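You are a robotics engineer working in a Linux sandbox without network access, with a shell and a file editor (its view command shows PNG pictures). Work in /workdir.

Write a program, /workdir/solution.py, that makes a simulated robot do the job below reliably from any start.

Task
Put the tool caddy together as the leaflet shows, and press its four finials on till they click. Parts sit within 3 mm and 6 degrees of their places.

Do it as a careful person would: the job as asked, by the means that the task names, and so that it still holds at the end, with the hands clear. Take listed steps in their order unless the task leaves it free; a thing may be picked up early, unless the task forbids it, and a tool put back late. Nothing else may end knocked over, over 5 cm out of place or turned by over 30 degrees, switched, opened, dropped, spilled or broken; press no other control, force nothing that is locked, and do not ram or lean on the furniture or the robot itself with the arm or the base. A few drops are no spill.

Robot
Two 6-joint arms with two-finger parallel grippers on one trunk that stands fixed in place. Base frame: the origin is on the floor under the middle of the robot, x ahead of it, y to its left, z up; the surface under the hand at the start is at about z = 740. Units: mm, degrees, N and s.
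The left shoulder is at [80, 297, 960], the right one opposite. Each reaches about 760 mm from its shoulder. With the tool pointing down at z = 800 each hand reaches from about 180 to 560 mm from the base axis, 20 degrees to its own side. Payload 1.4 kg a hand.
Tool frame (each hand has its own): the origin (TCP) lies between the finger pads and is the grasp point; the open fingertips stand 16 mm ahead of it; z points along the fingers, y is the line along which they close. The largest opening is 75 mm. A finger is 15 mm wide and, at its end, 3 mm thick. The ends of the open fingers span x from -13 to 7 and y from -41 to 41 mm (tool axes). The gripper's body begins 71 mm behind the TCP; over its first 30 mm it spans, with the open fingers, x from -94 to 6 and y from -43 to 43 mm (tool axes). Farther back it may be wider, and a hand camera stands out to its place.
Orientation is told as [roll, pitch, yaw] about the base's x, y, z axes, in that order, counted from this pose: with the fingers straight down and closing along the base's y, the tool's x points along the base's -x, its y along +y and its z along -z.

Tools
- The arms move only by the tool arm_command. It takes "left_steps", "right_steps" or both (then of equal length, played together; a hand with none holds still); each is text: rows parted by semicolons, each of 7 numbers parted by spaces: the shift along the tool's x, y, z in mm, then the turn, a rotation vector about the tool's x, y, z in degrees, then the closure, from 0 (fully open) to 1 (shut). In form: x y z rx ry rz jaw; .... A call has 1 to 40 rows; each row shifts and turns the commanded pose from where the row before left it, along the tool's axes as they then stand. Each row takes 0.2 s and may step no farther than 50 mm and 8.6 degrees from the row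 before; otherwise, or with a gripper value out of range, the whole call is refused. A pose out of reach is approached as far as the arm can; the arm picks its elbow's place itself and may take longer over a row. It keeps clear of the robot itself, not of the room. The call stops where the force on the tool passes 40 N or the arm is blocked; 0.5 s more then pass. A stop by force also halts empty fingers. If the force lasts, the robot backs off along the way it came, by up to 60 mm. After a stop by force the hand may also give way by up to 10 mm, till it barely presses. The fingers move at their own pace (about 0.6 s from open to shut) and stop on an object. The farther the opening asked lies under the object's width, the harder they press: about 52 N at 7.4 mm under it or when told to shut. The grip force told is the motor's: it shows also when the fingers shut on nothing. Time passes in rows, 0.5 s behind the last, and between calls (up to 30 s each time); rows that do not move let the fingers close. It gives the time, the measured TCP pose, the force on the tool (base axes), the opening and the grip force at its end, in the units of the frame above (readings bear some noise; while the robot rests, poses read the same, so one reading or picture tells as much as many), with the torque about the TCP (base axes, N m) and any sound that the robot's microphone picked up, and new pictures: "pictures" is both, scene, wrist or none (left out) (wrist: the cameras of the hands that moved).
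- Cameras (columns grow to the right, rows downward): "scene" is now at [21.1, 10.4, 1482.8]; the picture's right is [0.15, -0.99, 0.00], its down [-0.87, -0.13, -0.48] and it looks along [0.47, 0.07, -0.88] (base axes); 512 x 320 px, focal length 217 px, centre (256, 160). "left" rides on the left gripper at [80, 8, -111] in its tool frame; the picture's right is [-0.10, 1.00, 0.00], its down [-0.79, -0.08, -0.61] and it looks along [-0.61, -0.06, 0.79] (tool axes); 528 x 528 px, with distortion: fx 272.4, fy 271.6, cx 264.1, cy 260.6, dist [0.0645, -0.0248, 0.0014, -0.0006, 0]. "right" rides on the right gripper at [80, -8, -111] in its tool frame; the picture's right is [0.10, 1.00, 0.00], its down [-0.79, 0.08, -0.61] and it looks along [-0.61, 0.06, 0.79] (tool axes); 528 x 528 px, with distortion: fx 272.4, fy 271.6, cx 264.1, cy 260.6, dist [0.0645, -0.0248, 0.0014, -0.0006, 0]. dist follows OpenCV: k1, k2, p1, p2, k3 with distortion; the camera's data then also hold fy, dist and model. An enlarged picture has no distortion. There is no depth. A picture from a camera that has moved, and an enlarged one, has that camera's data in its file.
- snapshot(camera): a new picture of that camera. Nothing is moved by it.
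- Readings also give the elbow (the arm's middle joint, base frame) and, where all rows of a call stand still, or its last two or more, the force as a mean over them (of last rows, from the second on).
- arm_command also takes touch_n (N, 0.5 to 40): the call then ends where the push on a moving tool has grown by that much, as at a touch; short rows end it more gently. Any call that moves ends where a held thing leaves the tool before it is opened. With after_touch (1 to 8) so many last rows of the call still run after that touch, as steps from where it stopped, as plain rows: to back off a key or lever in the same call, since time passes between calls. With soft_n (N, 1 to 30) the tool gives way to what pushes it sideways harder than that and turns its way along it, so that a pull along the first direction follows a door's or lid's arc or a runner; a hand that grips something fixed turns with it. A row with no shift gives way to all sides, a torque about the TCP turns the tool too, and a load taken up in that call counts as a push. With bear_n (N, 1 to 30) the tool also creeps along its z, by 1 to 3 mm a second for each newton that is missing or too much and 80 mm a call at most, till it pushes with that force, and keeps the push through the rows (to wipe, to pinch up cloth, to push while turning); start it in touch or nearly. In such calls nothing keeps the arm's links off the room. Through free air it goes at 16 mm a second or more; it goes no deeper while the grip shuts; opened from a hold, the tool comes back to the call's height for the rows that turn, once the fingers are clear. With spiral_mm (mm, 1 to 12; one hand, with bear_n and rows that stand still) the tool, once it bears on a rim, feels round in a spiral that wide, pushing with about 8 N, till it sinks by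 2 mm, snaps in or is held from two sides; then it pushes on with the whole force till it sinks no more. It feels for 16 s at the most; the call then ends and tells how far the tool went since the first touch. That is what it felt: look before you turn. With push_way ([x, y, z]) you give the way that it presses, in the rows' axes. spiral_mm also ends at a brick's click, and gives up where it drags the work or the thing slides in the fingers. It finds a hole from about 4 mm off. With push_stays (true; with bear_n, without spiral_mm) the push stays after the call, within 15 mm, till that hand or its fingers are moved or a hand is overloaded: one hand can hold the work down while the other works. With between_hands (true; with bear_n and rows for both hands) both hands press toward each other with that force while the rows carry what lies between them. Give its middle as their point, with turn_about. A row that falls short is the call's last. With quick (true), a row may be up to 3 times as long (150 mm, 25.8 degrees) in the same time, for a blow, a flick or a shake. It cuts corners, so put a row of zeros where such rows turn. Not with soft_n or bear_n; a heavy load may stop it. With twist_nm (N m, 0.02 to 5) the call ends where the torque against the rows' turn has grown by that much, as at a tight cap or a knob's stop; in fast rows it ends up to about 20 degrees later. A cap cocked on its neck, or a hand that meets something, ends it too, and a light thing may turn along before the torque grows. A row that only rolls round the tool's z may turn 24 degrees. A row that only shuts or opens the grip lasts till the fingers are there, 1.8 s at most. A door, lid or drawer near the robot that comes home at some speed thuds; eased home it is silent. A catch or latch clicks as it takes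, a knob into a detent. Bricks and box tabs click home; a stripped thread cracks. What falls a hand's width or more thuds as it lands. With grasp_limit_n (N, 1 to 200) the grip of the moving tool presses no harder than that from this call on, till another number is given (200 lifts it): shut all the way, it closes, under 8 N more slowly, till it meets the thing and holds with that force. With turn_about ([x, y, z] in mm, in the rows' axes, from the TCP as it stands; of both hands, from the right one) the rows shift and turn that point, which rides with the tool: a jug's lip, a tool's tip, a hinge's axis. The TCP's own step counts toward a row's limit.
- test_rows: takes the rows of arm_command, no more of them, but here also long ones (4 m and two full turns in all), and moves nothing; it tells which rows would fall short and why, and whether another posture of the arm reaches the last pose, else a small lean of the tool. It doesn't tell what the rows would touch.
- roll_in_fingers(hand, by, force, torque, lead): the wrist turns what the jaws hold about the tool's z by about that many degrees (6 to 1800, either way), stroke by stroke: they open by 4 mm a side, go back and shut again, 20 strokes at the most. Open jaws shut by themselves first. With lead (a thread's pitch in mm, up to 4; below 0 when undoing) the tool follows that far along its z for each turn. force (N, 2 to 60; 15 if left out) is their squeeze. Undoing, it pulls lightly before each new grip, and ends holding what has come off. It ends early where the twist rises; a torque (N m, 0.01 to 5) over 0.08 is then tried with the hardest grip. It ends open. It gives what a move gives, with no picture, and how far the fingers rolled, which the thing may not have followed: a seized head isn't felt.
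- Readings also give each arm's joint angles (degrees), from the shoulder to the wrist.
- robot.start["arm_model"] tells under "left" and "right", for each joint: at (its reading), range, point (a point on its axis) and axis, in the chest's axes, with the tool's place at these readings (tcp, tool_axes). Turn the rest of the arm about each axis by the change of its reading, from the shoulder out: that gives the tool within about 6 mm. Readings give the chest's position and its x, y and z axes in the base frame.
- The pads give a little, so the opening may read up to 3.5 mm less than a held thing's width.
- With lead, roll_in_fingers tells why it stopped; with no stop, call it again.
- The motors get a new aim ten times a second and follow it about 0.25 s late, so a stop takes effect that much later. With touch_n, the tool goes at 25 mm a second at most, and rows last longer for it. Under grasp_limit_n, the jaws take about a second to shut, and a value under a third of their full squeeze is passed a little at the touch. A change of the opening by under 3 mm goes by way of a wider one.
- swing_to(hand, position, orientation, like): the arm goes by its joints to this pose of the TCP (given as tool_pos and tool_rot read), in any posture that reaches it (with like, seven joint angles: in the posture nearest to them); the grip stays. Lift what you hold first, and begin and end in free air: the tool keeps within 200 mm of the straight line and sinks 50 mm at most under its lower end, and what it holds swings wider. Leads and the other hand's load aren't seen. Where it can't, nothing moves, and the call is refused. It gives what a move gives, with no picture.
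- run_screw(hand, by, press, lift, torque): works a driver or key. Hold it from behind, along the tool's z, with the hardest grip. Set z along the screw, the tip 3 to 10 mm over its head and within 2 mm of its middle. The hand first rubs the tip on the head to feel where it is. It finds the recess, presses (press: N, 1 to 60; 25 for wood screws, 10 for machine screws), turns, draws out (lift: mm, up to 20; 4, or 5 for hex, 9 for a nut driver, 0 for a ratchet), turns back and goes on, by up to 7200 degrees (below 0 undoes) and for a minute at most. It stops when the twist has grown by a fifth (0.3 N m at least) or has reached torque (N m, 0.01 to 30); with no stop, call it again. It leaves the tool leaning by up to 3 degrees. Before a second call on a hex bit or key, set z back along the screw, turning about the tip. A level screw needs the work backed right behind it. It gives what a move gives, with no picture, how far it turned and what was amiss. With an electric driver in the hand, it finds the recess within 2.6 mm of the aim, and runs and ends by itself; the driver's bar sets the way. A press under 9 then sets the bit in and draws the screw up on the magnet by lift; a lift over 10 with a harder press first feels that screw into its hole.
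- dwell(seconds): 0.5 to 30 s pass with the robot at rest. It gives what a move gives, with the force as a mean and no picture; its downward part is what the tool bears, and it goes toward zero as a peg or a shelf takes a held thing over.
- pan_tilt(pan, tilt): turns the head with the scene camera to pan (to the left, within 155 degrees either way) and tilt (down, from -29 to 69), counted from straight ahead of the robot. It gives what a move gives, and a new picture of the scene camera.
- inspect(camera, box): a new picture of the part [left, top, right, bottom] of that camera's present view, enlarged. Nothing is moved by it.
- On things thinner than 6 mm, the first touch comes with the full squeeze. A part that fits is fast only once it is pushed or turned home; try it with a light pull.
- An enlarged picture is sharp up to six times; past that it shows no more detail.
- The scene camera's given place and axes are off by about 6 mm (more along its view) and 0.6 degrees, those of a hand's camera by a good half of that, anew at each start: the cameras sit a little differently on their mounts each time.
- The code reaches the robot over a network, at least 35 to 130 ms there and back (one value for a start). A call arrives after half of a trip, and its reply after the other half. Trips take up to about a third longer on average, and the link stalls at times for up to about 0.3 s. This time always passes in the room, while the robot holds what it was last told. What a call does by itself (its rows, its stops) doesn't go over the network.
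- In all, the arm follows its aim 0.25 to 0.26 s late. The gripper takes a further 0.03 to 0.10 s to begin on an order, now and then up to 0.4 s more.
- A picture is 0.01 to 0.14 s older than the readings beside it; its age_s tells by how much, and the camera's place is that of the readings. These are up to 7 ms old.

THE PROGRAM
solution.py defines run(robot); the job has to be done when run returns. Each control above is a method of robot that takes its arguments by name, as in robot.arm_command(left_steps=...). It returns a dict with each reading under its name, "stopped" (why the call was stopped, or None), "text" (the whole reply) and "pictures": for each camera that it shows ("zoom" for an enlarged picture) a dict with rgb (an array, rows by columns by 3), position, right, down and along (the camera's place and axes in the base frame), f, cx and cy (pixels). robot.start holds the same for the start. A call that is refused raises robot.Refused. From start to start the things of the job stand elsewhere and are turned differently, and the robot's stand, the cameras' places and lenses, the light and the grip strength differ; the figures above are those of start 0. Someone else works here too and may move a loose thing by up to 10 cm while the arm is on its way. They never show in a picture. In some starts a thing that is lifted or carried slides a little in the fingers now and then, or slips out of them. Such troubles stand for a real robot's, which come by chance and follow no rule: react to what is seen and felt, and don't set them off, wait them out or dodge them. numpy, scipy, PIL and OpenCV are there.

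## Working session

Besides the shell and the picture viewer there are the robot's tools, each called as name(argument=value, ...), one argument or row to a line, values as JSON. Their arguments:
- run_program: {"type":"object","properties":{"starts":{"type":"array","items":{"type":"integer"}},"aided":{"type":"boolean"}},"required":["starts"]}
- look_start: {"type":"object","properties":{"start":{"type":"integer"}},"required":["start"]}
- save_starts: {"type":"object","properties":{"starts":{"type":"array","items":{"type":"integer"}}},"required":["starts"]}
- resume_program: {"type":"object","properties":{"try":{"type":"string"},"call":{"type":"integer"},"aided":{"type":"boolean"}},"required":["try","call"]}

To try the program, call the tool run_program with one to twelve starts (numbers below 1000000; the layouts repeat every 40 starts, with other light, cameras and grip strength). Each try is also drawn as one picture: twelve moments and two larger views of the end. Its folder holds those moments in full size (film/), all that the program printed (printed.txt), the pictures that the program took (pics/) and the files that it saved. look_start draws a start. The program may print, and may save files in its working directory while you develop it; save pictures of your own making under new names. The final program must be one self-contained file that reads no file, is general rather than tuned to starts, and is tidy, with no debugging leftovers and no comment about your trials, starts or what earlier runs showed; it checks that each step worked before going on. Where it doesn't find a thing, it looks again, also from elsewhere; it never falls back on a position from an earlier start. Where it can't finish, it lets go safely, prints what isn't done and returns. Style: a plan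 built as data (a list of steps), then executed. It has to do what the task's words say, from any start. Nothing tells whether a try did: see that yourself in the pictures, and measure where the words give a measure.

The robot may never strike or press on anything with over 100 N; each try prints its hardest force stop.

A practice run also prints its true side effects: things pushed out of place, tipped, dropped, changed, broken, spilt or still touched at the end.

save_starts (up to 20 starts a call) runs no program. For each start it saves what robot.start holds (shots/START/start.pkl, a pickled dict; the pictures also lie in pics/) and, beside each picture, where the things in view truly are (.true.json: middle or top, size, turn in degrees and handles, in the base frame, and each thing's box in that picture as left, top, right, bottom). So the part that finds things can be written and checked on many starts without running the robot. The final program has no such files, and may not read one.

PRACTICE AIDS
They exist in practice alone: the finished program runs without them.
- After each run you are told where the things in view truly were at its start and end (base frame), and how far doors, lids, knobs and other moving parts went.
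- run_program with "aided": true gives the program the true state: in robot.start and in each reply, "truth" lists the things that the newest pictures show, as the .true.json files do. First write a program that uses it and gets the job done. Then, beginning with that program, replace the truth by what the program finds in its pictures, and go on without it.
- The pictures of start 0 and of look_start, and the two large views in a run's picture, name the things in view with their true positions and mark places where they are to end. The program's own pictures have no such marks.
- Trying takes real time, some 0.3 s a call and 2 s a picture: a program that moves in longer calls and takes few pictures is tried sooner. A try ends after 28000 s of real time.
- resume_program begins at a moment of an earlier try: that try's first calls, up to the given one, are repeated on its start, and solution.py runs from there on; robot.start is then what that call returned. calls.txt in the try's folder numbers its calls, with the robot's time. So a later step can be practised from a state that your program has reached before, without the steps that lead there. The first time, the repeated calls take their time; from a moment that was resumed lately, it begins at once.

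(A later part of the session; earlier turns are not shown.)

```bash
cd /workdir; cat src/j_room.py src/k_hands.py
```

```text
# ----------------------------------------------------------------------------
# Choosing where to slide the base and the racks, so that the hands reach
# ----------------------------------------------------------------------------

def slides(bench, stand):
    """The motions on offer for a stand, and what each costs; the first is to stay."""
    if stand is bench.base:
        steps = itertools.product(range(-240, 91, 30), range(-150, 151, 30), (0, -30, 30, -60, 60))
    elif stand is bench.panel_rack:
        steps = [(*stand.frame()[:2, :2] @ (aside, along), yaw)
                 for aside, along, yaw in itertools.product((0, -20, 20), range(-270, 271, 15), (0, -10, 10, -20, 20))]
    else:
        steps = itertools.product(range(-120, 121, 30), range(-120, 121, 30), (0,))
    steps = np.array(sorted(steps, key=norm))
    middle = shift(*stand.frame()[:3, 3])
    motions = np.array([middle @ flat(x, y, 0, yaw) @ inv(middle) for x, y, yaw in steps])
    corners = carry(stand.frame(), stand.shape.corners) if stand is bench.base else stand.frame()[None, :3, 3]
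    inside = bench.on_top(corners @ motions[:, :3, :3].transpose(0, 2, 1) + motions[:, None, :3, 3]).min(1)
    keep = inside >= min(8 if stand is bench.base else 70, inside[0])
    return motions[keep], (norm(steps[:, :2], axis=1) / 150 + np.abs(steps[:, 2]) / 60)[keep]


def ease_after(bench, kind, stand, motions):
    """How easy the hardest job of a kind would be after each motion; a rack is taken to follow the base's needs."""
    def taking(arm, part):
        if part.holder is stand:
            return rate_taking(bench, arm, part, motions @ part.frame())[0]
        rates = rate_taking(bench, arm, part, part.frame()[None])[0]
        if part.holder in bench.stands:
            at_best = rate_taking(bench, arm, part, slides(bench, part.holder)[0] @ part.frame())[0].max(0)
            rates = np.maximum(rates, at_best - (7 if kind is POST else 1))
        return rates

    base = (motions if stand is bench.base else np.eye(4)[None]) @ bench.base.frame()
    taking = np.moveaxis(np.array([[taking(arm, part) for part in bench.waiting(kind)] for arm in bench.arms]), 2, 0)
    setting = np.array([rate_setting(arm, kind, base[:, None] @ np.array(bench.free_seats(kind)))[0] for arm in bench.arms])
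    return np.minimum(pairings(join_rates(kind.grip, taking, np.moveaxis(setting, 1, 0)))[1].max(-1), EASY)


def grips_on(bench, stand):
    """Where a stand can be taken hold of: (body, frame on it, grip, cost)."""
    parts = bench.on(stand)
    if stand is bench.base:
        own = [(spin(z=90), BASE_RIB)] * all(part.kind is POST for part in parts)
    elif stand is bench.panel_rack:
        own = [(shift(y=y), RACK_RIB) for y in RACK_PITCH * np.arange(-2.5, 3)
               if all(abs(part.seat[1, 3] - y) > RACK_PITCH for part in parts)]
    else:
        own = [(shift(x=x), ACROSS_RACK) for x in (0, -58, 58) if not parts]
    return ([(stand, frame, grip, norm(frame[:3, 3]) / 100) for frame, grip in own]
            + [(part, np.eye(4), part.kind.grip, 4 + norm(part.seat[:2, 3]) / 100) for part in parts if part.kind is not FINIAL])


def slid(stand, motion, share):
    """A stand's motion part of the way."""
    return blend(stand.frame(), motion @ stand.frame(), share) @ inv(stand.frame())


def swept(bench, stand, motion):
    """The solids of a stand and its parts at steps along a motion."""
    count = int(norm((motion @ stand.frame() - stand.frame())[:3, 3]) / 40 + abs(yaw_of(motion)) / 20) + 1
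    return [(body.shape, slid(stand, motion, k / count) @ body.frame())
            for k in range(count, 0, -1) for body in (stand, *bench.on(stand))]


def stays_in_slot(board, motion):
    """A board drags its rack along only across the slot."""
    way = inv(board.frame()) @ motion @ board.frame()
    along, across, _ = np.abs(turn((0, 0, -yaw_of(way) / 2)) @ way[:3, 3])
    return along < 4 + 0.2 * across


def hold_for(bench, stand, motion):
    """A hold by which to slide a stand, if only loose finials are in its way."""
    mine = [stand, *bench.on(stand)]
    fixed = bench.solids(*mine, *bench.loose(), *bench.held())
    now, on_the_way = [body.solid() for body in mine], swept(bench, stand, motion)
    for obstacles, wanted in ((bench.walls, 8), ([TRUNK], 8), (fixed[len(bench.walls):], 18)):
        needed = clearance(now, obstacles, wanted)
        if clearance(on_the_way, obstacles, needed) < needed:
            return None
    motions = [shift(z=z) @ slid(stand, motion, share) for share, z in ((0.5, 0), (1, 0), (1, 35))]
    at_goal = [(shape, inv(motion) @ frame) for shape, frame in fixed]
    grips = [grip for grip in grips_on(bench, stand) if grip[0].holder is not bench.panel_rack or stays_in_slot(grip[0], motion)]
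    return choose_hold(bench, grips, motions, lambda body: bench.solids(body, stand) + at_goal)


def in_the_way(bench, solids):
    return [part for part in bench.loose() if clearance([part.solid()], solids) < 20]


def choose_slide(bench, stand, kind):
    """The motion of a stand that makes the jobs of a kind, and those to come, markedly easier; or None."""
    kinds = [later for later in KINDS[KINDS.index(kind):-1]
             if any(stand in (bench.base, part.holder) for part in bench.waiting(later))]
    urgent = kinds if stand is bench.base else [kind]
    if min((ease_after(bench, other, stand, np.eye(4)[None])[0] for other in urgent), default=EASY) > EASY - 3:
        return None
    motions, costs = slides(bench, stand)
    eases = np.array([ease_after(bench, other, stand, motions) for other in kinds])
    values = eases[0] + 0.6 * eases.min(0) + 0.2 * eases.mean(0) - costs
    best = (values[0] + 2, None)
    for k in np.argsort(-values)[:150]:
        if values[k] <= best[0]:
            break
        hold = hold_for(bench, stand, motions[k])
        if hold:
            value = values[k] - len(in_the_way(bench, swept(bench, stand, motions[k]))) - max(6 - hold.score, 0) / 3
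            best = max(best, (value, motions[k]), key=lambda entry: entry[0])
    say('slide?', stand.name, 'now', eases[:, 0], 'best', eases[:, values.argmax()], values[0], best[0])
    return best[1]


def choose_way_made(bench, part):
    """A stand that keeps the hands off a part on the table, and the nearest pose of it that makes way; or None."""
    def free(hold, solids, needed):
        return hold and clearance([hold.hand()], solids) > needed

    if lowest(part.solid()) < TABLE_Z + 6 and not free(loose_hold(bench, part), bench.solids(part), 3):
        for stand in bench.stands:
            mine = [stand, *bench.on(stand)]
            hold = loose_hold(bench, part, *mine)
            for motion in slides(bench, stand)[0][1:] if free(hold, bench.solids(part, *mine), 3) else ():
                if free(hold, [(body.shape, motion @ body.frame()) for body in mine], 15) and hold_for(bench, stand, motion):
                    return stand, motion @ stand.frame()
    return None


def resting(part):
    """How a held part can come to rest on the table: as nearly upright as the hand can lean, or else as it was found."""
    lean = np.degrees(np.arctan2(-part.local()[0, 2], -part.local()[2, 2]))
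    upright = part.hold.grip is part.kind.grip or part.kind is FINIAL
    frame = leaning(0, 0, np.clip(lean, -37, 45) if upright else 0) @ part.local()
    return shift(*-carry(frame, part.shape.middle)[:2], -lowest((part.shape, frame))) @ frame


def choose_spot(bench, arm, part, keep_off):
    """A free place on the table, within easy reach, where a held part can be set down."""
    kind, spots = part.kind, np.array(list(itertools.product(range(230, 520, 25), range(-450, 451, 25), [TABLE_Z + 10])), float)
    solids = bench.solids(part) + keep_off
    free = np.min([shape.distance(carry(inv(frame), spots)) for shape, frame in solids] + [bench.on_top(spots) + 20], axis=0)
    frames, motions = np.array([shift(x, y, TABLE_Z) for x, y, _ in spots]), (np.eye(4), shift(z=35))
    grip = dataclasses.replace(part.hold.grip, ways=[(resting(part) @ inv(part.local()), 0)], turns=ALL_ROUND)
    values = np.minimum(rate_ways(arm, grip, frames, motions)[0][:, 0], EASY)
    values += np.max([rate_setting(each, FINIAL, frames)[0].min(1) for each in bench.arms], axis=0) / 4
    values += np.minimum(free - kind.feet[-1][0], 65) / 6 - np.abs(spots[:, 1]) / 150
    for least, k in itertools.product((10, 4), np.argsort(-np.where(free - kind.feet[-1][0] / 2 > 35, values, -np.inf))[:30]):
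        (rate,), (turn_there,) = rate_ways(arm, grip, frames[k], motions, bench.solids(part))
        if rate > least:
            return frames[k] @ spin(z=turn_there) @ resting(part)
    raise Trouble(f"there is no free place for the {part.name}")
# ----------------------------------------------------------------------------
# Taking, carrying and fitting
# ----------------------------------------------------------------------------

HOVER = 7.0
PECKS = [(0, 0), (0, 0), (0, 0), (1, 0), (-1, 0), (0, 1), (0, -1), (0, 0)]
SIDESTEPS = (0, 0, 1.3, -1.3, 2.3, -2.3)
SEATING_N, SNAPPING_N = (10,), (14, 22, 28, 33, 37)
LOOKOUTS = [(275, 120, -90), (275, 290, 90), (430, 150, 0), (430, 400, 0)]


def go(bench, arm, posture, gap=None):
    gap = arm.gap if gap is None else gap
    arm.follow(choose_route(bench, arm, posture, gap), gap, rest=2)


def watching(bench, arm, *works, point=None):
    """A posture out at the side, clear of the other hand's work, from which a hand overlooks a point or the base."""
    side, point = SIDE[arm.name], carry(bench.base.frame(), (0, 0, 55)) if point is None else point
    options = np.array(list(itertools.product((160, 200, 240, 280), (480, 440, 400, 360), (1030, 1080, 1130), (40, 60, 80))))
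    tools = np.array([arm.aimed(np.array([x, side * y, z]), -side * yaw, point) for x, y, z, yaw in options])
    rooms = np.min([arm.room(tools)] + [(norm(tools[:, :2, 3] - work[:2, 3], axis=1) - 170) / 4 for work in works], axis=0)
    best = np.argmax(np.minimum(rooms, 6) + options @ (0, 0.015, -0.015, -0.005))
    return arm.near(tools[best]) if rooms[best] > 0 and not bench.on(arm) else HANDS_UP


def park(bench, arm, posture):
    if np.abs(posture - arm.q).max() > 9:
        go(bench, arm, posture, None if bench.on(arm) else WIDEST)


def travel(bench, arm, tool, gap=None):
    """Takes a hand to or near a pose; the other one keeps out of its way, and watches where it can."""
    other = bench.other(arm)
    park(bench, other, watching(bench, other, arm.frame(), tool))
    go(bench, arm, arm.near(tool), gap)
    park(bench, other, watching(bench, other, tool))


def look_at(bench, arm, body):
    """Finds a stand, a part with its stand, or a loose part with the hand's camera."""
    looks, stand = {arm.camera: [arm.picture()]}, body.holder or body
    if body.holder is bench.base:
        looks = bench.see_base(arm, looks[arm.camera], carry(body.frame(), body.shape.middle), wide=False)
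    elif stand in bench.stands and not bench.see_stand(looks, stand):
        raise Trouble(f"the {stand.name} is not where it was")
    if body not in bench.stands:
        bench.see_part(looks, body)


def above(body, tool):
    """How far a tool has to rise for its fingertips to be level with a body's top."""
    return carry(body.frame(), body.shape.corners)[:, 2].max() - carry(tool, (0, 0, 16))[2]


def take_hold(bench, hold):
    """Brings the fingers round a thing and shuts them."""
    arm, body, grip = hold.arm, hold.body, hold.grip
    rise = above(body, hold.tool()) + 11
    bench.snags.add((arm, body, grip, hold.way))
    if body.holder in bench.arms:
        go(bench, arm, arm.near(hold.above(rise + 30)), grip.gap)
    else:
        travel(bench, arm, hold.above(rise + 40), grip.gap)
    look_at(bench, arm, body)
    if clearance([hold.hand()], bench.solids(body, body.holder)) < -7:
        raise Trouble(f"there is no room for the hand at the {body.name}")
    side = 1
    for peck in SIDESTEPS:
        aside = shift(y=side * peck)
        for _ in range(3):
            arm.settle(hold.above(rise) @ aside)
            look_at(bench, arm, body)
            off = carry(inv(hold.above(rise) @ aside) @ arm.frame(), (0, 0, 16)) - (0, 0, 16)
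            say('pre-grasp', side * peck, off)
            if abs(off[1]) < np.clip((grip.gap - grip.width) / 4, 1.1, 2.5) and norm(off) < 5:
                break
        if abs(off[1]) > 3 or norm(off) > 7:
            continue
        short = arm.sink_to(hold.tool() @ aside)
        say('down', (inv(hold.tool()) @ arm.frame())[:3, 3], turn_of(inv(hold.tool()) @ arm.frame()))
        if short < 3:
            break
        side = side if peck else -np.sign(off[1])
        arm.glide(hold.above(rise), 8)
    else:
        raise Trouble(f"the fingers did not get round the {body.name}")
    arm.ease()
    arm.grip(0)
    say('opening', arm.opening)
    if not -4.5 < arm.opening - grip.width < 2:
        raise Trouble(f"the fingers did not shut on the {body.name}")
    bench.snags.remove((arm, body, grip, hold.way))


def release(bench, arm, body, grip):
    """Opens the fingers and draws them off upward."""
    arm.ease()
    arm.grip(grip.gap)
    arm.rise(above(body, arm.frame()) + 28, 10)
    arm.take_aim()


def check_held(arm, part):
    if arm.opening < part.hold.grip.width - 4.5:
        raise Trouble(f"the {part.name} has slipped out")


def pick(bench, hold):
    """Takes a part from where it stands or lies, or from the other hand."""
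    arm, part, kind = hold.arm, hold.body, hold.body.kind
    take_hold(bench, hold)
    off = inv(hold.tool()) @ arm.frame()
    tool = hold.grip.ways[hold.way][0] @ pose(off[:3, 3] * (1, 0, 1), turn(turn_of(off) * (0, 1, 0)))
    first = hold.above(20) @ inv(hold.tool()) @ arm.frame()
    giver, given, part.hold, part.taken_from = part.holder, part.hold, hold, part.frame()
    part.put(arm, inv(tool), [0] * 6, tool[:3, 3])
    part.loosen(bench.in_fingers(part, 1.2, 0.35))
    if giver in bench.arms:
        giver.grip(given.grip.gap)
        giver.glide(giver.frame() @ shift(z=-50), 6)
    else:
        arm.glide(first, 5)
        arm.rise((max(kind.lift, kind.entry + 20) if giver in (None, bench.base) else kind.lift) - 20)
    check_held(arm, part)


def insert(bench, arm, part, seat):
    """Lowers a held part into its seat; where it meets an edge, lifts it, looks and tries again."""
    kind = part.kind

    def tool(height, aside=(0, 0)):
        return bench.target(kind, seat) @ shift(*aside, height) @ inv(part.local())

    def feet():
        return carry(inv(bench.target(kind, seat)) @ part.frame(), kind.feet) - kind.feet

    def look(close):
        check_held(arm, part)
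        points = carry(part.frame(), kind.feet)
        nearest = points[norm(points - arm.camera.frame()[:3, 3], axis=1).argmin()]
        views = [arm.picture()] + ([arm.close_up(nearest, 200)] if close else [])
        looks = bench.see_base(arm, views, points.mean(0), wide=not close)
        bench.see_held(looks, part)
        for guide in bench.guides(kind, seat):
            bench.see(looks, guide, [(0.1, 0.1, 0, 0.05, 0.05, 0.3)], 0.5, 0.45)
        say('feet', len(looks), feet().ravel(), 'held', bench.belief[part])

    def lined_up(aside):
        return np.abs(feet()[:, :2] - aside).max() < 1.3 and feet()[:, 2].min() > kind.entry + HOVER - 4

    def line_up(aside):
        for _ in range(3):
            for _ in range(2):
                arm.settle(tool(kind.entry + HOVER, aside))
                say('settled', aside, feet().ravel())
                if lined_up(aside) or feet()[:, 2].mean() > kind.entry + HOVER + 5:
                    break
            look(close=True)
            if lined_up(aside):
                break
        return np.abs(feet()[:, :2] - aside).max() < 3

    def lower(aside):
        for step, height in enumerate((*np.arange(kind.entry - 10, 2, -12), -7)):
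            arm.glide(tool(height, aside), 3.5 if step < 2 else 6)
            say('lower', float(height), feet().ravel(), arm.load())
            check_held(arm, part)
            if height > 15 and (step == 1 or arm.load() > TOUCH_N):
                look(close=True)
            if feet()[:, 2].max() > height + 8:
                break
        return kind is FINIAL or feet()[:, 2].max() < min(kind.entry - 4, 45)

    def press():
        with contextlib.suppress(Trouble):
            for force in SNAPPING_N if kind is FINIAL else SEATING_N:
                if not arm.clicked and (force < 15 or feet()[:, 2].mean() < kind.entry):
                    arm.push(force, carry(part.frame(), np.mean(kind.feet, axis=0)))
                    say('pushed', feet().ravel(), arm.opening)
        arm.ease()
        say('eased', feet().ravel())
        return arm.clicked or feet()[:, 2].mean() < 3.5

    travel(bench, arm, tool(kind.entry + 45))
    look(close=False)
    arm.clicked = False
    for aside in PECKS:
        if line_up(aside) and lower(aside) and press():
            return
        say('MISS', kind.name)
        arm.rise(kind.entry + HOVER + 5 - feet()[:, 2].min(), 6)
        if arm.adrift:
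            arm.take_aim()
        look(close=True)
    raise Trouble(f"the {part.name} does not go in")


def let_go(bench, arm, part, seat):
    """Lets go of a part in its seat and, unless it has clicked, looks whether it sits there."""
    kind, seat = part.kind, inv(bench.base.frame()) @ bench.target(part.kind, seat)
    part.put(bench.base, seat, (0.5, 0.5, 0.3, 0.6, 0.6, 0 if kind is FINIAL else 1.2))
    part.fitted = kind is FINIAL and arm.clicked
    release(bench, arm, part, kind.grip)
    if not part.fitted:
        look_at(bench, arm, part)
        say('slack', bench.belief[part])
        part.fitted = bench.sits_right(part)


def set_down(bench, arm, part, keep_off=()):
    """Sets a held part on a free place of the table; a finial that is let go there at a slant rights itself."""
    spot = choose_spot(bench, arm, part, list(keep_off))
    travel(bench, arm, shift(z=35) @ spot @ inv(part.local()))
    check_held(arm, part)
    bench.see_held({arm.camera: [arm.picture()]}, part)
    arm.settle(shift(z=10) @ spot @ inv(part.local()))
    arm.glide(shift(z=-6) @ spot @ inv(part.local()), 4)
    part.put(None, shift(*part.frame()[:2, 3], TABLE_Z) if part.kind is FINIAL else spot, on_table(3, 0))
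    release(bench, arm, part, part.hold.grip)
    if part.kind is FINIAL:
        look_at(bench, arm, part)


def search_finials(bench, wanted):
    """Looks with the hands' cameras into the places that are hidden from the head."""
    for (x, y, yaw), arm in itertools.product(LOOKOUTS, bench.arms):
        if len(bench.waiting(FINIAL)) < wanted:
            travel(bench, arm, tool_pose((x, y * SIDE[arm.name], 960), (0, 0, yaw * SIDE[arm.name])))
            bench.find_finials(arm)


def move_finial(bench, finial, keep_off=()):
    hold = loose_hold(bench, finial)
    if hold:
        pick(bench, hold)
        set_down(bench, hold.arm, finial, keep_off)
    return hold is not None


def bring_out(bench, finial):
    """Moves a finial into the open, first sliding away a stand that keeps the hands off it."""
    way_made = choose_way_made(bench, finial)
    if way_made:
        slide(bench, *way_made)
    return move_finial(bench, finial)


def slide(bench, stand, goal):
    """Slides a stand over the table, after moving the finials that are in its way."""
    motion = goal @ inv(stand.frame())
    for finial in in_the_way(bench, swept(bench, stand, motion)):
        move_finial(bench, finial, swept(bench, stand, motion))
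    hold = hold_for(bench, stand, motion)
    if hold is None:
        raise Trouble(f"the {stand.name} cannot be slid")
    say('SLIDE', stand.name, stand.frame()[:2, 3], '->', goal[:2, 3], yaw_of(motion), hold.arm.name, hold.body.name, hold.score)
    arm = hold.arm
    take_hold(bench, hold)
    start, tool = stand.frame(), inv(stand.frame()) @ arm.frame()
    bench.homes.setdefault(stand, start)
    length = norm((goal - start)[:3, 3]) + 1.5 * abs(yaw_of(goal @ inv(start)))
    arm.haul(lambda share: blend(start, goal, share) @ tool, length)
    now = arm.frame() @ inv(tool)
    stand.put(None, flat(*now[:2, 3], bench.stands[stand], yaw_of(now)), on_table(3, 2))
    release(bench, arm, hold.body, hold.grip)
    look_at(bench, arm, stand)
    say('slid', (inv(goal) @ stand.frame())[:3, 3], yaw_of(inv(goal) @ stand.frame()))
```

```bash
cd /workdir; cat src/l_fallen.py src/z_run.py; cat dev/spy.py; cat /tmp/x2.py
```

```text
# ----------------------------------------------------------------------------
# Parts that have fallen: finding them, and getting them back into a hand
# ----------------------------------------------------------------------------

VOXEL, VOXELS = 5.0, np.array([72, 72, 42])
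ATTITUDES = [spin(z=yaw) @ spin(x=tilt) @ spin(y=end) for yaw in range(0, 360, 12) for tilt in range(0, 91, 15) for end in QUARTERS]
ON_ITS_SIDE = [spin(z=yaw) @ shift(z=12.2) @ spin(y=105) @ shift(z=-11) for yaw in range(0, 360, 45)]


def look_round(bench, point, reach):
    """Enlarged views round a point from the head and from each free hand, with their bearings taken from a stand."""
    stand = min(bench.stands, key=lambda stand: norm(stand.frame()[:3, 3] - point) - 100 * (stand is bench.base))
    for arm in bench.arms:
        park(bench, arm, HANDS_UP)
    looks = {bench.head: [bench.head_picture(bench.overview, point + box(-reach, reach, -reach, reach, 0, 0))]}
    for arm in [arm for arm in bench.arms if not bench.on(arm)]:
        park(bench, arm, watching(bench, arm, point=point))
        bench.see_stand({arm.camera: [arm.picture()]}, stand)
        looks[arm.camera] = [arm.close_up(point, int(2 * reach * arm.lens.f[0] / norm(arm.camera.frame()[:3, 3] - point)))]
    bench.see_stand(looks, stand)
    for camera, (view,) in looks.items():
        view.frame = camera.frame()
    return looks


def strange_edges(bench, view, part, points):
    """For eight directions, how much edge that nothing known accounts for shows at each point, in per cent."""
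    solids, eye = [body.solid() for body in bench.arms + bench.bodies(part)], view.frame[:3, 3]
    view.disregard(solids)
    pixels = view.pixels(points)
    behind = view.on_level(pixels, TABLE_Z)
    seen = view.inside(pixels) & (bench.on_top(behind) > 10) & ~hidden(eye, behind, bench.walls, 10)
    seen[seen] = ~np.concatenate([hidden(eye, some, solids, -2) for some in np.array_split(points[seen], 20)])
    at = np.clip(np.round(pixels), 0, view.size - 1).astype(int)
    return np.where(seen, 100 * view.strength(9)[:, at[:, 1], at[:, 0]] - 30, -5).astype(np.int16)


def scan(bench, views, part, point):
    """The rough poses round a point that best explain the strange edges, and in which the part rests on something."""
    shape, pad = part.shape, int(part.shape.radius / VOXEL) + 2
    grid = np.r_[point[:2] - VOXEL * VOXELS[:2] / 2, TABLE_Z] + VOXEL * np.indices(VOXELS).reshape(3, -1).T
    volumes = [np.pad(strange_edges(bench, view, part, grid).reshape(8, *VOXELS), [(0, 0)] + [(pad, pad)] * 3,
                      constant_values=-60) for view in views]
    found = []
    for attitude in ATTITUDES:
        frame, total = shift(*point) @ attitude @ shift(*-shape.middle), np.zeros(VOXELS, np.int16)
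        for view, volume in zip(views, volumes):
            points, normals = edge_samples(view, [(shape, frame)], [])
            keep = np.linspace(0, len(points) - 1, 30 * bool(len(points))).astype(int)
            for (x, y, z), k in zip(np.round((points[keep] - point) / VOXEL).astype(int) + pad, directions(normals[keep])):
                total += volume[k, x:x + VOXELS[0], y:y + VOXELS[1], z:z + VOXELS[2]]
        found.append((total.max(), shift(*grid[total.argmax()] - point) @ frame))
    frames, bounds = [], []
    for _, frame in sorted(found, key=lambda pair: -pair[0])[:200]:
        bound = np.percentile(carry(frame, shape.corners), (0, 100), axis=0)
        if (len(frames) < 6 and all(np.abs(bound - other).max() > 14 for other in bounds)
                and min(bound[0, 2] - TABLE_Z, clearance([(shape, frame)], bench.solids(part))) < 8):
            frames.append(frame)
            bounds.append(bound)
    return frames


def look_alikes(part):
    """The turns about its middle after which a part looks much the same."""
    middle, ends = shift(*part.shape.middle), [0] if part.kind is FINIAL else [0, 180]
    return [middle @ spin(y=end) @ spin(z=yaw) @ inv(middle) for end in ends for yaw in (QUARTERS if part.kind is POST else [0])]


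def place_at_best(bench, looks, part, frames, doubt, least):
    """Leaves a part loose at the pose that fits best near any of these; tells if one fits, else all stays as it was."""
    old, saved = (part.holder, part.seat, part.pivot), bench.belief.save()
    for needed in (least - 0.12, least):
        part.put(None, np.eye(4), [0] * 6, part.shape.middle)
        if not bench.see(looks, part, [doubt], 1, needed, seats=[frame @ other for frame in frames for other in look_alikes(part)]):
            part.holder, part.seat, part.pivot = old
            bench.belief.restore(saved)
            return False
        frames = [part.frame()]
    return True


def find_finial(bench, finial):
    """Finds out whether a finial has landed on a post, or else where on the table, and which way up."""
    if not bench.known(finial):
        looks = look_round(bench, carry(bench.base.frame(), (0, 0, 70)), 130)
        seats = [bench.target(FINIAL, seat) @ shift(z=2) for seat in bench.free_seats(FINIAL)]
        if place_at_best(bench, looks, finial, seats, (1, 1, 3, 3, 3, 0), 0.55):
            return True
        search_finials(bench, len(bench.free_seats(FINIAL)))
    if not bench.known(finial):
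        return False
    spot = shift(*carry(finial.frame(), finial.shape.middle)[:2], TABLE_Z)
    frames = [spot] + [spot @ side for side in ON_ITS_SIDE]
    return place_at_best(bench, look_round(bench, spot[:3, 3], 150), finial, frames, on_table(6, 20), 0.45)


def find_fallen(bench, part):
    """Searches for a post or a board round the place where it was last seen, and then to either side."""
    likely = [part.last_seen, part.taken_from] + [bench.base.frame() @ seat for seat in bench.free_seats(part.kind)]
    for aside in (0, 150, -150):
        point = np.r_[carry(part.last_seen, part.shape.middle)[:2] + (0, aside), TABLE_Z + 40]
        looks = look_round(bench, point, 175)
        rough = scan(bench, [view for view, in looks.values()], part, point)
        if place_at_best(bench, looks, part, rough + likely, (4, 4, 4, 5, 5, 5), 0.57):
            return True
    return False


def find_missing(bench):
    for part in bench.parts:
        if part.last_seen is not None:
            part.fitted = False
            if (find_finial if part.kind is FINIAL else find_fallen)(bench, part) or bench.known(part):
                say('FOUND', part.name, carry(part.frame(), part.shape.middle), part.frame()[:3, 2])
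                part.last_seen = None
            elif part.kind is not FINIAL:
                raise Trouble(f"a fallen {part.name} is not to be seen")


def take_up(bench, part):
    """Takes a fallen part: straight into the grip for fitting if it still stands, else by a makeshift one."""
    hold, _ = choose_job(bench, [part])
    if hold.score < 0:
        way_made = choose_way_made(bench, part)
        if way_made:
            slide(bench, *way_made)
            bench.lose(part)
            find_missing(bench)
        hold = loose_hold(bench, part)
    if hold is None:
        raise Trouble(f"the fallen {part.name} is out of reach")
    say('TAKE UP', part.name, hold.score, hold.arm.name, hold.grip is part.kind.grip, hold.way, hold.tool()[:3, 3], hold.tool()[:3, 2])
    pick(bench, hold)


def regrip(bench, part):
    """From a makeshift grip: hands a post or a board over to the other hand, and stands a finial upright."""
    giver = part.holder
    if part.kind is FINIAL:
        set_down(bench, giver, part)
        if not find_finial(bench, part) or part in bench.fallen():
            raise Trouble("the finial does not stand up")
    else:
        bench.see_held({giver.camera: [giver.picture()]}, part)
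        offer, hold = choose_hand_over(bench, part)
        say('HAND OVER', hold.score, hold.way, offer[:3, 3], offer[:3, 2], giver.joints(offer))
        travel(bench, giver, offer)
        check_held(giver, part)
        bench.see_held({giver.camera: [giver.picture()]}, part)
        pick(bench, hold)


def check_dividers(bench):
    """A knock leaves a divider leaning in its slot; it then has to be set anew."""
    dividers = [part for part in bench.on(bench.base) if part.kind is DIVIDER and part.fitted]
    if dividers and bench.free_seats(HANDLE):
        looks = look_round(bench, carry(bench.base.frame(), (0, 0, 40)), 130)
        for part in dividers:
            bench.see_part(looks, part)
            part.fitted = bench.sits_right(part)
            say('divider', part.fitted, part.local()[:3, 3], tilt_of(part.local()))
    bench.shaken = False


def recover(bench):
    if not bench.held() and bench.fallen():
        take_up(bench, bench.fallen()[0])
    for part in bench.held():
        if part.hold.grip is part.kind.makeshift:
            regrip(bench, part)
    if bench.shaken:
        check_dividers(bench)
# ----------------------------------------------------------------------------
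# The steps of the job
# ----------------------------------------------------------------------------

def clear_hands(bench, _=None):
    """Lifts the hands off whatever they are at, and holds them up out of the way."""
    for part in bench.held():
        if part.holder.opening < part.hold.grip.width - 4.5:
            bench.lose(part)
    arms = sorted(bench.arms, key=lambda arm: len(bench.on(arm)))
    for arm in arms:
        if bench.table is None:
            arm.follow(arm.route(HANDS_UP))
        elif arm.frame()[2, 3] < 940 or abs(arm.frame()[1, 3]) < 220:
            with contextlib.suppress(Trouble):
                arm.ease()
            if not bench.on(arm) and arm.gap == 0:
                arm.grip(arm.opening + 8)
            with contextlib.suppress(Trouble):
                arm.glide(shift(x=max(215 - arm.frame()[0, 3], 0), z=20) @ arm.frame(), 5)
            arm.rise(max(925 - arm.frame()[2, 3], 60))
            arm.take_aim()
    for arm in arms:
        park(bench, arm, HANDS_UP)


def take_stock(bench, _=None):
    """Finds everything anew."""
    clear_hands(bench)
    bench.survey()
    for body in bench.bodies(): body.holder is None and say(body.name, body.frame()[:3, 3], yaw_of(body.frame()))
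    for part in bench.held():
        if part.kind is FINIAL:
            set_down(bench, part.holder, part)
    find_missing(bench)


def empty_hands(bench, _=None):
    for part in bench.held():
        set_down(bench, part.holder, part)


def gather_finials(bench, _):
    """Finds all finials, and brings those close under the robot into the open while nothing tall stands near."""
    search_finials(bench, len(FINIAL.seats))
    for finial in bench.waiting(FINIAL):
        if finial.frame()[0, 3] < 215:
            bring_out(bench, finial)


def fit_one(bench, kind):
    """Fits a part of a kind, first sliding the base or its rack where the hands would not reach."""
    if kind is FINIAL:
        search_finials(bench, 1)
    if not bench.waiting(kind):
        raise Trouble(f"a {kind.name} is not to be seen")
    for stand in dict.fromkeys([bench.base] + [part.holder for part in bench.waiting(kind)]):
        motion = choose_slide(bench, stand, kind) if stand in bench.stands else None
        if motion is not None:
            slide(bench, stand, motion @ stand.frame())
    hold, seat = choose_job(bench, bench.waiting(kind))
    awkward = hold.score < 4 or kind.grip.costs[hold.way] > 4
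    if kind is FINIAL and awkward and bring_out(bench, hold.body):
        hold, seat = choose_job(bench, bench.waiting(kind))
    arm, part = hold.arm, hold.body
    say('JOB', kind.name, hold.score, arm.name, part.frame()[:3, 3], kind.grip.ways[hold.way][0][:3, 3], 'lean', np.degrees(np.arccos(-kind.grip.ways[hold.way][0][2, 2])), seat[:3, 3])
    if hold.score < -9:
        raise Trouble(f"a {kind.name} or its seat is out of reach")
    if part.holder is not arm:
        pick(bench, hold)
    insert(bench, arm, part, seat)
    let_go(bench, arm, part, seat)
    if not part.fitted:
        raise Trouble(f"the {kind.name} does not sit right")


def fit_all(bench, kind):
    """Fits the parts of a kind one by one, after putting right what has fallen or come loose."""
    bench.shaken |= kind is HANDLE
    while bench.free_seats(kind):
        recover(bench)
        fit_one(bench, next(filter(bench.free_seats, KINDS)))


def put_back(bench, _):
    """Slides the racks that were moved back to where they stood."""
    for rack, home in list(bench.homes.items()):
        def astray():
            return norm((rack.frame() - home)[:3, 3]) > 22 or abs(yaw_of(inv(home) @ rack.frame())) > 12

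        if rack is not bench.base and astray():
            slide(bench, rack, home)
            if astray():
                raise Trouble(f"the {rack.name} is not back in its place")


@dataclasses.dataclass
class Step:
    name: str
    action: object
    subject: object = None
    tries: int = 5
    vital: bool = True


PLAN = [Step("find the parts", take_stock),
        Step("gather the finials", gather_finials, tries=3, vital=False),
        Step("stand the four posts in the base", fit_all, POST),
        Step("set the two dividers into their slots", fit_all, DIVIDER),
        Step("slide the two long panels between the posts", fit_all, LONG_PANEL),
        Step("slide the two short panels between the posts", fit_all, SHORT_PANEL),
        Step("set the handle board into the dividers", fit_all, HANDLE),
        Step("press the four finials on", fit_all, FINIAL),
        Step("put the racks back", put_back),
        Step("take the hands away", clear_hands)]
GIVING_UP = [Step("set down what is held", empty_hands, tries=2), Step("put the racks back", put_back, tries=2),
             Step("take the hands away", clear_hands, tries=2)]


def carry_out(bench, step):
    """Does a step; after trouble it takes stock and tries again, till all its tries have fitted nothing."""
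    troubles = []
    while troubles.count(sum(part.fitted for part in bench.parts)) < step.tries:
        try:
            if bench.troubled and step.action is not take_stock:
                take_stock(bench)
            bench.troubled = False
            step.action(bench, step.subject)
            return True
        except (Trouble, bench.robot.Refused, ValueError, IndexError, RuntimeError) as trouble:
            print(f"Trouble in the step '{step.name}': {trouble}.")
            say('TROUBLE', trouble, '' if isinstance(trouble, Trouble) else traceback.format_exc())
            bench.troubled = bench.shaken = True
            troubles.append(sum(part.fitted for part in bench.parts))
    return False


def run(robot):
    bench = Bench(robot)
    for k, step in enumerate(PLAN):
        if not carry_out(bench, step) and step.vital:
            print("Not done:", "; ".join(later.name for later in PLAN[k:]))
            for last in GIVING_UP:
                bench.troubled = False
                carry_out(bench, last)
            return
    print("The caddy is put together.")
# ---- development only ----
import pickle, time, traceback
np.set_printoptions(precision=2, suppress=True, linewidth=200)
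LOG = {'calls': [], 'obs': [], 'lines': [], 'data': []}
def say(*a):
    t = LOG['calls'][-1][2].get('t') if LOG['calls'] else 0
    LOG['lines'].append(f"[{len(LOG['calls'])}] " + ' '.join(str(np.round(x, 2)) if isinstance(x, (float, np.ndarray)) else str(x) for x in a))
class Spy:
    def __init__(s, robot): s._r = robot; s.start = robot.start; s.Refused = robot.Refused
    def __getattr__(s, name):
        f = getattr(s._r, name)
        def call(**k):
            if LOG['calls'] and len(LOG['calls']) > globals().get('MOST_CALLS', 880): raise Enough()
            r = f(**k)
            LOG['calls'].append((name, k, {a: b for a, b in r.items() if a not in ('pictures',)}))
            for c, p in (r.get('pictures') or {}).items(): p['id'] = LOG['pics'] = LOG.get('pics', -1) + 1
            if r.get('stopped'): say('STOPPED', r['stopped'])
            return r
        return call
_View_init = View.__init__
def _init(self, picture):
    _View_init(self, picture); self.id = picture.get('id')
View.__init__ = _init
_observe = observe
def observe(looks, body, others, along=(), *a, **k):
    camera = list(looks)[0]; before = body.frame(); eyes0 = [c.frame() for c in looks for v in looks[c]]; t0 = time.process_time()
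    score = _observe(looks, body, others, along, *a, **k)
    rel = inv(inv(eyes0[0]) @ before) @ inv(camera.frame()) @ body.frame()
    LOG['obs'].append(dict(n=len(LOG['calls']), ids=[v.id for c in looks for v in looks[c]], cam=camera.name, eyes0=eyes0, eyes=[c.frame() for c in looks for v in looks[c]], before=before, score=score,
        things=[(b.name, b.frame()) for b in (body, *along)], others=[(b.name, b.frame(), getattr(b, 'opening', None)) for b in others]))
    say(f"obs{len(LOG['obs'])-1}", '+'.join(c.name[0] for c in looks), body.name, f"s={score:.2f}", rel[:3, 3].round(1), turn_of(rel).round(1), f"{time.process_time()-t0:.1f}s")
    return score
class Enough(BaseException): pass
_take_stock = take_stock
def take_stock(bench, _=None):
    LOG['stocks'] = LOG.get('stocks', 0) + 1
    if LOG['stocks'] > globals().get('MOST_STOCKS', 4): raise Enough()
    _take_stock(bench)
_run = run
def run(robot):
    t0 = time.time()
    try: _run(Spy(robot))
    except Enough: print('ENOUGH')
    except Exception: say(traceback.format_exc()); print(traceback.format_exc()[-900:])
    finally:
        pickle.dump(LOG, open('log.pkl', 'wb')); open('log.txt', 'w').write('\n'.join(LOG['lines']) + '\n')
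        print('real %.0f s, calls %d' % (time.time() - t0, len(LOG['calls'])))
import pickle, os
MOST_STOCKS = 9
WHICH = {0: [300, 260, 976, 261, -70, 996], 1: [340, 197, 956, 282, -426, 952], 2: [294, 560, 958, 322, -84, 957], 3: [278, 438, 954, 338, -203, 957], 4: [310, 120, 958, 311, -116, 958], 5: [261, 299, 1027, 305, -382, 954], 6: [318, 234, 956, 316, -103, 957], 7: [319, 106, 956, 303, -134, 1004], 8: [300, 150, 1005, 323, -92, 957], 9: [375, 234, 957, 264, -57, 957], 10: [251, 100, 1017, 310, -117, 958], 11: [283, 568, 959, 315, -103, 977], 12: [307, 126, 957, 248, -477, 980], 13: [306, 126, 957, 291, -160, 989], 14: [237, 492, 1014, 321, -83, 958], 15: [308, 122, 957, 304, -130, 980], 16: [344, 196, 957, 271, -450, 954], 17: [300, 150, 999, 319, -88, 958], 18: [306, 132, 957, 314, -109, 988], 19: [355, 170, 958, 398, -300, 955]}
# per start: parts (kind name, ordinal) to let fall, and where
SCRIPTS = {0: 'p1 p2r d1 l1r', 1: 'p2 p4 d1r s1r', 5: 'p3 d1 h1r', 7: 'p4 d1 d2', 11: 'd1 d2 l1', 9: 'd2 l1 l2', 12: 'd2 l1', 13: 'l1 l2 s1',
           14: 'l2 s1 f1', 16: 's1 s2 f1 f2', 17: 'h1 f1 f2 f3', 19: 'h1 f1 f2 f3'}
STATE = dict(counts={}, script=[], rs=np.random.default_rng(1), n=0)
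def dump(bench, tag, extra):
    class P(pickle.Pickler):
        def persistent_id(self, o):
            if isinstance(o, Spy): return 'robot'
            if isinstance(o, Kind): return 'kind:' + o.name
            if isinstance(o, type) and globals().get(o.__name__) is o and o.__name__ != 'Rotation': return 'class:' + o.__name__
    for arm in bench.arms: arm.reply = {k: v for k, v in arm.reply.items() if k != 'pictures'}
    P(open(tag + '.pkl', 'wb')).dump((bench, extra))
class Dropped(Exception): pass
def sample(bench, arm, part, tag):
    last = part.frame()
    arm.grip(0)
    bench.parts.remove(part)
    walls = bench.walls
    clear_hands(bench)
    point = np.r_[last[:2, 3], 775]
    views = {'head': bench.head_picture(bench.overview, point + np.array(box(-150, 150, -190, 190, 0, 0)))}
    bench.see_stand({bench.head: [views['head']]}, bench.base)
    for each in bench.arms:
        side = SIDE[each.name]
        options = np.array(list(itertools.product((160, 200, 240, 280), (480, 400, 320, 240), (1030, 1080, 1130), (40, 60, 80))))
        tools = np.array([each.aimed(np.array([x, side * y, z]), -side * yaw, point) for x, y, z, yaw in options])
        best = np.argmax(np.minimum(each.room(tools), 6) + options @ (0, -0.015, 0.01, -0.005))
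        park(bench, each, each.near(tools[best]))
    for each in bench.arms:
        views[each.name + '_wide'] = each.picture()
        bench.see_stand({each.camera: [views[each.name + '_wide']]}, bench.base)
        views[each.name] = each.close_up(point, 240)
        bench.see_stand({each.camera: [views[each.name]]}, bench.base)
    for v in views.values(): v._strength = {}
    truth = LOG['calls'][-1][2].get('truth')
    dump(bench, tag, dict(views=views, last=last, part=part, truth=truth))
    say('SAMPLE', tag, last[:3, 3])
_insert = insert
def insert(bench, arm, part, seat):
    key = part.name[0]
    STATE['counts'][key] = STATE['counts'].get(key, 0) + 1
    tag = key + str(STATE['counts'][key])
    if tag in STATE['script'] or tag + 'r' in STATE['script']:
        rs = STATE['rs']
        if tag in STATE['script']:
            goal = bench.target(part.kind, seat) @ shift(z=part.kind.entry + 45) @ inv(part.local())
            travel(bench, arm, shift(*rs.normal(size=2) * 14, 12) @ goal)
        else:
            goal = shift(*rs.normal(size=2) * 14, 15) @ arm.frame()
            tag += 'r'
        with contextlib.suppress(Trouble):
            arm.follow(arm.line(arm.frame(), goal, 6), gap=min(part.kind.grip.width + 14, 75), free=False)
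        sample(bench, arm, part, tag)
        STATE['script'].remove(tag)
        if not STATE['script']: raise Enough()
        raise Dropped()
    _insert(bench, arm, part, seat)
_fit_all = fit_all
def fit_all2(bench, kind):
    while bench.waiting(kind) and bench.free_seats(kind):
        try: _fit_all(bench, kind)
        except Dropped: pass
        except Trouble as t:
            if 'not to be seen' not in str(t): raise
_choose_job = choose_job
for step in PLAN:
    if step.action is _fit_all: step.action, step.tries = fit_all2, 2
def search_finials(bench, wanted): pass
_run0 = run
def run(robot):
    here = np.array(list(robot.start['left_tool_pos']) + list(robot.start['right_tool_pos']))
    s = min(WHICH, key=lambda k: norm(here - WHICH[k]))
    STATE['script'], STATE['rs'] = SCRIPTS[s].split(), np.random.default_rng(s)
    print(os.getcwd(), s)
    _run0(robot)
```

```bash
cd /workdir; cat dev/sm.py dev/se3.py dev/lib.py; ls runs/029_start*/*.pose; ls runs/029_start*/*.pkl | tr '\n' ' '
```

```text
# samples of fallen parts
from lib import *
G=globals()
def load_sample(path):
    class U(pickle.Unpickler):
        def persistent_load(s,k):
            if k=='robot': return None
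            a,b=k.split(':')
            return G[b] if a=='class' else next(x for x in KINDS if x.name==b)
    return U(open(path,'rb')).load()
PATHS=sorted(glob.glob('/workdir/runs/029_start*/[pdlshf][0-9]*.pkl'),key=lambda p:('pdlshf'.index(p.split('/')[-1][0]),p))
def tag(p): return p.split('start')[-1][:-4]
if __name__=='__main__':
    ims=[]
    for p in PATHS[int(sys.argv[1]):int(sys.argv[2])]:
        b,e=load_sample(p); v=e['views']['head']
        im=np.clip(v.rgb,0,255).astype(np.uint8); print(tag(p),im.shape,e['views']['left'].rgb.shape,e['last'][:3,3])
        im=cv2.resize(im,(384,240),interpolation=cv2.INTER_AREA); cv2.putText(im,tag(p),(5,20),0,.7,(255,255,0),2); ims.append(im)
    save(ims,4)
from sm import *
import lib,builtins
def say(*a): pass
lib.say=say
def true_of(b, e):
    key={'post':'post','divider':'divider','long panel':'long','short panel':'short','handle board':'handle','finial':'finial'}[e['part'].name]
    mine=[carry(p.frame(),p.shape.middle) for p in b.parts if p.name==e['part'].name and b.known(p)]
    return [t for t in (e['truth'] or []) if key in t['name'] and all(norm(np.array(t['centre'])-m)>11 for m in mine)]
def setup(p):
    b,e=load_sample(p)
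    for x in b.parts+[e['part']]: x.shape=x.kind.shape; x.hold=x.taken_from=x.last_seen=None
    b.snags=set(); e['part'].holder=e['part'].seat=None
    cams={'head':b.head,'left':b.arms[0].camera,'right':b.arms[1].camera}
    looks={c:[e['views'][n]] for n,c in cams.items()}
    for c in looks: looks[c][0].frame=c.frame()
    return b,e,looks
if __name__=='__main__':
    k0=int(sys.argv[1])
    for p in [p for p in PATHS if tag(p).split('/')[1][0]!='f' and (len(sys.argv)<3 or tag(p) in sys.argv[2:])][k0::2]:
        b,e,looks=setup(p); part=e['part']; t0=time.time(); b.parts.append(part)
        point=np.r_[carry(e['last'],part.shape.middle)[:2],780]
        rough=scan(b,[v for v, in looks.values()],part,point); t1=time.time()
        ok=place_at_best(b,looks,part,rough,(4,4,4,5,5,5),0.57)
        print(tag(p),f'{t1-t0:.0f}+{time.time()-t1:.0f}s',[(t['centre'],t['tilt']) for t in true_of(b,e)],ok and (carry(part.frame(),part.shape.middle).round(0),part.frame()[:3,2],round(observe(looks,part,b.arms+b.bodies(part)),2)),flush=True)
        if ok: pickle.dump(part.frame(),open(p[:-4]+'.pose','wb'))
import glob,pickle,time,json,sys
for _f in sorted(glob.glob('/workdir/src/[a-y]_*.py')): exec(compile(open(_f).read(),_f,'exec'))
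np.set_printoptions(precision=2,suppress=True,linewidth=170)
def overlay(view,things,others=(),scale=2,col=(255,255,0),img=None,crop=None):
    if img is None: img=cv2.resize(np.clip(view.rgb,0,255).astype(np.uint8),None,fx=scale,fy=scale,interpolation=cv2.INTER_CUBIC)
    p,n=edge_samples(view,things,others)
    for u in view.pixels(p): cv2.circle(img,tuple(int(round(((a+.5)*scale-.5)*16)) for a in u),10,col,-1,cv2.LINE_AA,4)
    return img
def save(imgs,cols=3,path='/workdir/pics/m.png',scale=1):
    imgs=[cv2.resize(i,None,fx=scale,fy=scale,interpolation=cv2.INTER_AREA) if scale!=1 else i for i in imgs]
    h=max(i.shape[0] for i in imgs);w=max(i.shape[1] for i in imgs);cols=min(cols,len(imgs))
    W=np.zeros((h*((len(imgs)+cols-1)//cols),w*cols,3),np.uint8)
    for k,i in enumerate(imgs): W[k//cols*h:k//cols*h+i.shape[0],k%cols*w:k%cols*w+i.shape[1]]=i
    cv2.imwrite(path,W[...,::-1])
def loadpic(path):
    p=json.load(open(path[:-4]+'.json'));p['rgb']=cv2.imread(path)[...,::-1].copy();return p
def truepose(t,z): return flat(t['centre'][0],t['centre'][1],z,t['yaw'])
def fit_params(make,p0,data,iters=6,reaches=(4,3,3,2,2,2),verbose=True):
    """data: list of [views(list of (view,others)), pose, basis]; joint fit of shape parameters and poses"""
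    names=list(p0);p=np.array([p0[k] for k in names],float)
    am=[np.zeros(d[2].shape[1]) for d in data]
    for reach in reaches:
        sh=make(**dict(zip(names,p)))
        dE=[(make(**dict(zip(names,p+np.eye(len(p))[k]*.01))).edges-sh.edges)/.01 for k in range(len(p))]
        H=np.eye(len(p))*.3;g=np.zeros(len(p));sc=[];res=[]
        for i,(sights,T,basis) in enumerate(data):
            f=refine(sights,[(sh,T)],basis,am[i],(reach,reach))
            if not f.count: continue
            am[i]=f.amounts;P=f.motion@T;sc.append(f.score)
            A=[];Bm=[];o=[];w=[]
            for v,others in sights:
                pts,n=edge_samples(v,[(sh,P)],others)
                if not len(pts): continue
                loc=carry(inv(P),pts);a=sh.edges[:,0];d=sh.edges[:,1]-a
                s=np.clip(((loc[:,None]-a)*d).sum(2)/(d*d).sum(1),0,1);dist=norm(a+s[...,None]*d-loc[:,None],axis=2);e=dist.argmin(1);s=s[np.arange(len(e)),e][:,None]
                ok=dist.min(1)<1e-3
                off,cl=edge_offsets(v,pts,n,reach)
                A.append(np.array([((v.pixels(pts+.01*((D[e,0]*(1-s)+D[e,1]*s)@P[:3,:3].T))-v.pixels(pts))*n).sum(1)*100*ok for D in dE]).T)
                Bm.append(pixel_rates(v,pts,n,basis));o.append(off);w.append(cl/(1+(off/(reach/3))**2)**2)
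            A,Bm,o,w=map(np.concatenate,(A,Bm,o,w))
            HB=Bm.T@(Bm*w[:,None])+np.eye(Bm.shape[1]);HAB=A.T@(Bm*w[:,None])
            H+=A.T@(A*w[:,None])-HAB@np.linalg.solve(HB,HAB.T);g+=A.T@(w*o)-HAB@np.linalg.solve(HB,Bm.T@(w*o)-am[i]*.5);res.append(o[w>.3])
        p=p+np.linalg.solve(H,g)
    if verbose: print({k:round(float(v),2) for k,v in zip(names,p)},'sd',np.sqrt(np.diag(inv(H)))*.5,'score',np.round(np.mean(sc),3),'rms',np.concatenate(res).std().round(3))
    return dict(zip(names,p)),[motions((d[2]@a)[None])[0]@d[1] for d,a in zip(data,am)]
runs/029_start0/l1r.pose
runs/029_start0/p1.pose
runs/029_start0/p2r.pose
runs/029_start1/d1r.pose
runs/029_start1/p2.pose
runs/029_start1/p4.pose
runs/029_start19/h1.pose
runs/029_start5/p3.pose
runs/029_start7/p4.pose
runs/029_start0/d1.pkl runs/029_start0/l1r.pkl runs/029_start0/log.pkl runs/029_start0/p1.pkl runs/029_start0/p2r.pkl runs/029_start1/d1r.pkl runs/029_start1/log.pkl runs/029_start1/p2.pkl runs/029_start1/p4.pkl runs/029_start11/d1.pkl runs/029_start11/d2.pkl runs/029_start11/l1.pkl runs/029_start11/log.pkl runs/029_start12/d2.pkl runs/029_start12/l1.pkl runs/029_start12/log.pkl runs/029_start13/l1.pkl runs/029_start13/l2.pkl runs/029_start13/log.pkl runs/029_start13/s1.pkl runs/029_start14/l2.pkl runs/029_start14/log.pkl runs/029_start14/s1.pkl runs/029_start16/log.pkl runs/029_start17/f1.pkl runs/029_start17/f2.pkl runs/029_start17/f3.pkl runs/029_start17/h1.pkl runs/029_start17/log.pkl runs/029_start19/f1.pkl runs/029_start19/f2.pkl runs/029_start19/f3.pkl runs/029_start19/h1.pkl runs/029_start19/log.pkl runs/029_start5/d1.pkl runs/029_start5/log.pkl runs/029_start5/p3.pkl runs/029_start7/d1.pkl runs/029_start7/d2.pkl runs/029_start7/log.pkl runs/029_start7/p4.pkl runs/029_start9/d2.pkl runs/029_start9/l1.pkl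 runs/029_start9/l2.pkl runs/029_start9/log.pkl 
```

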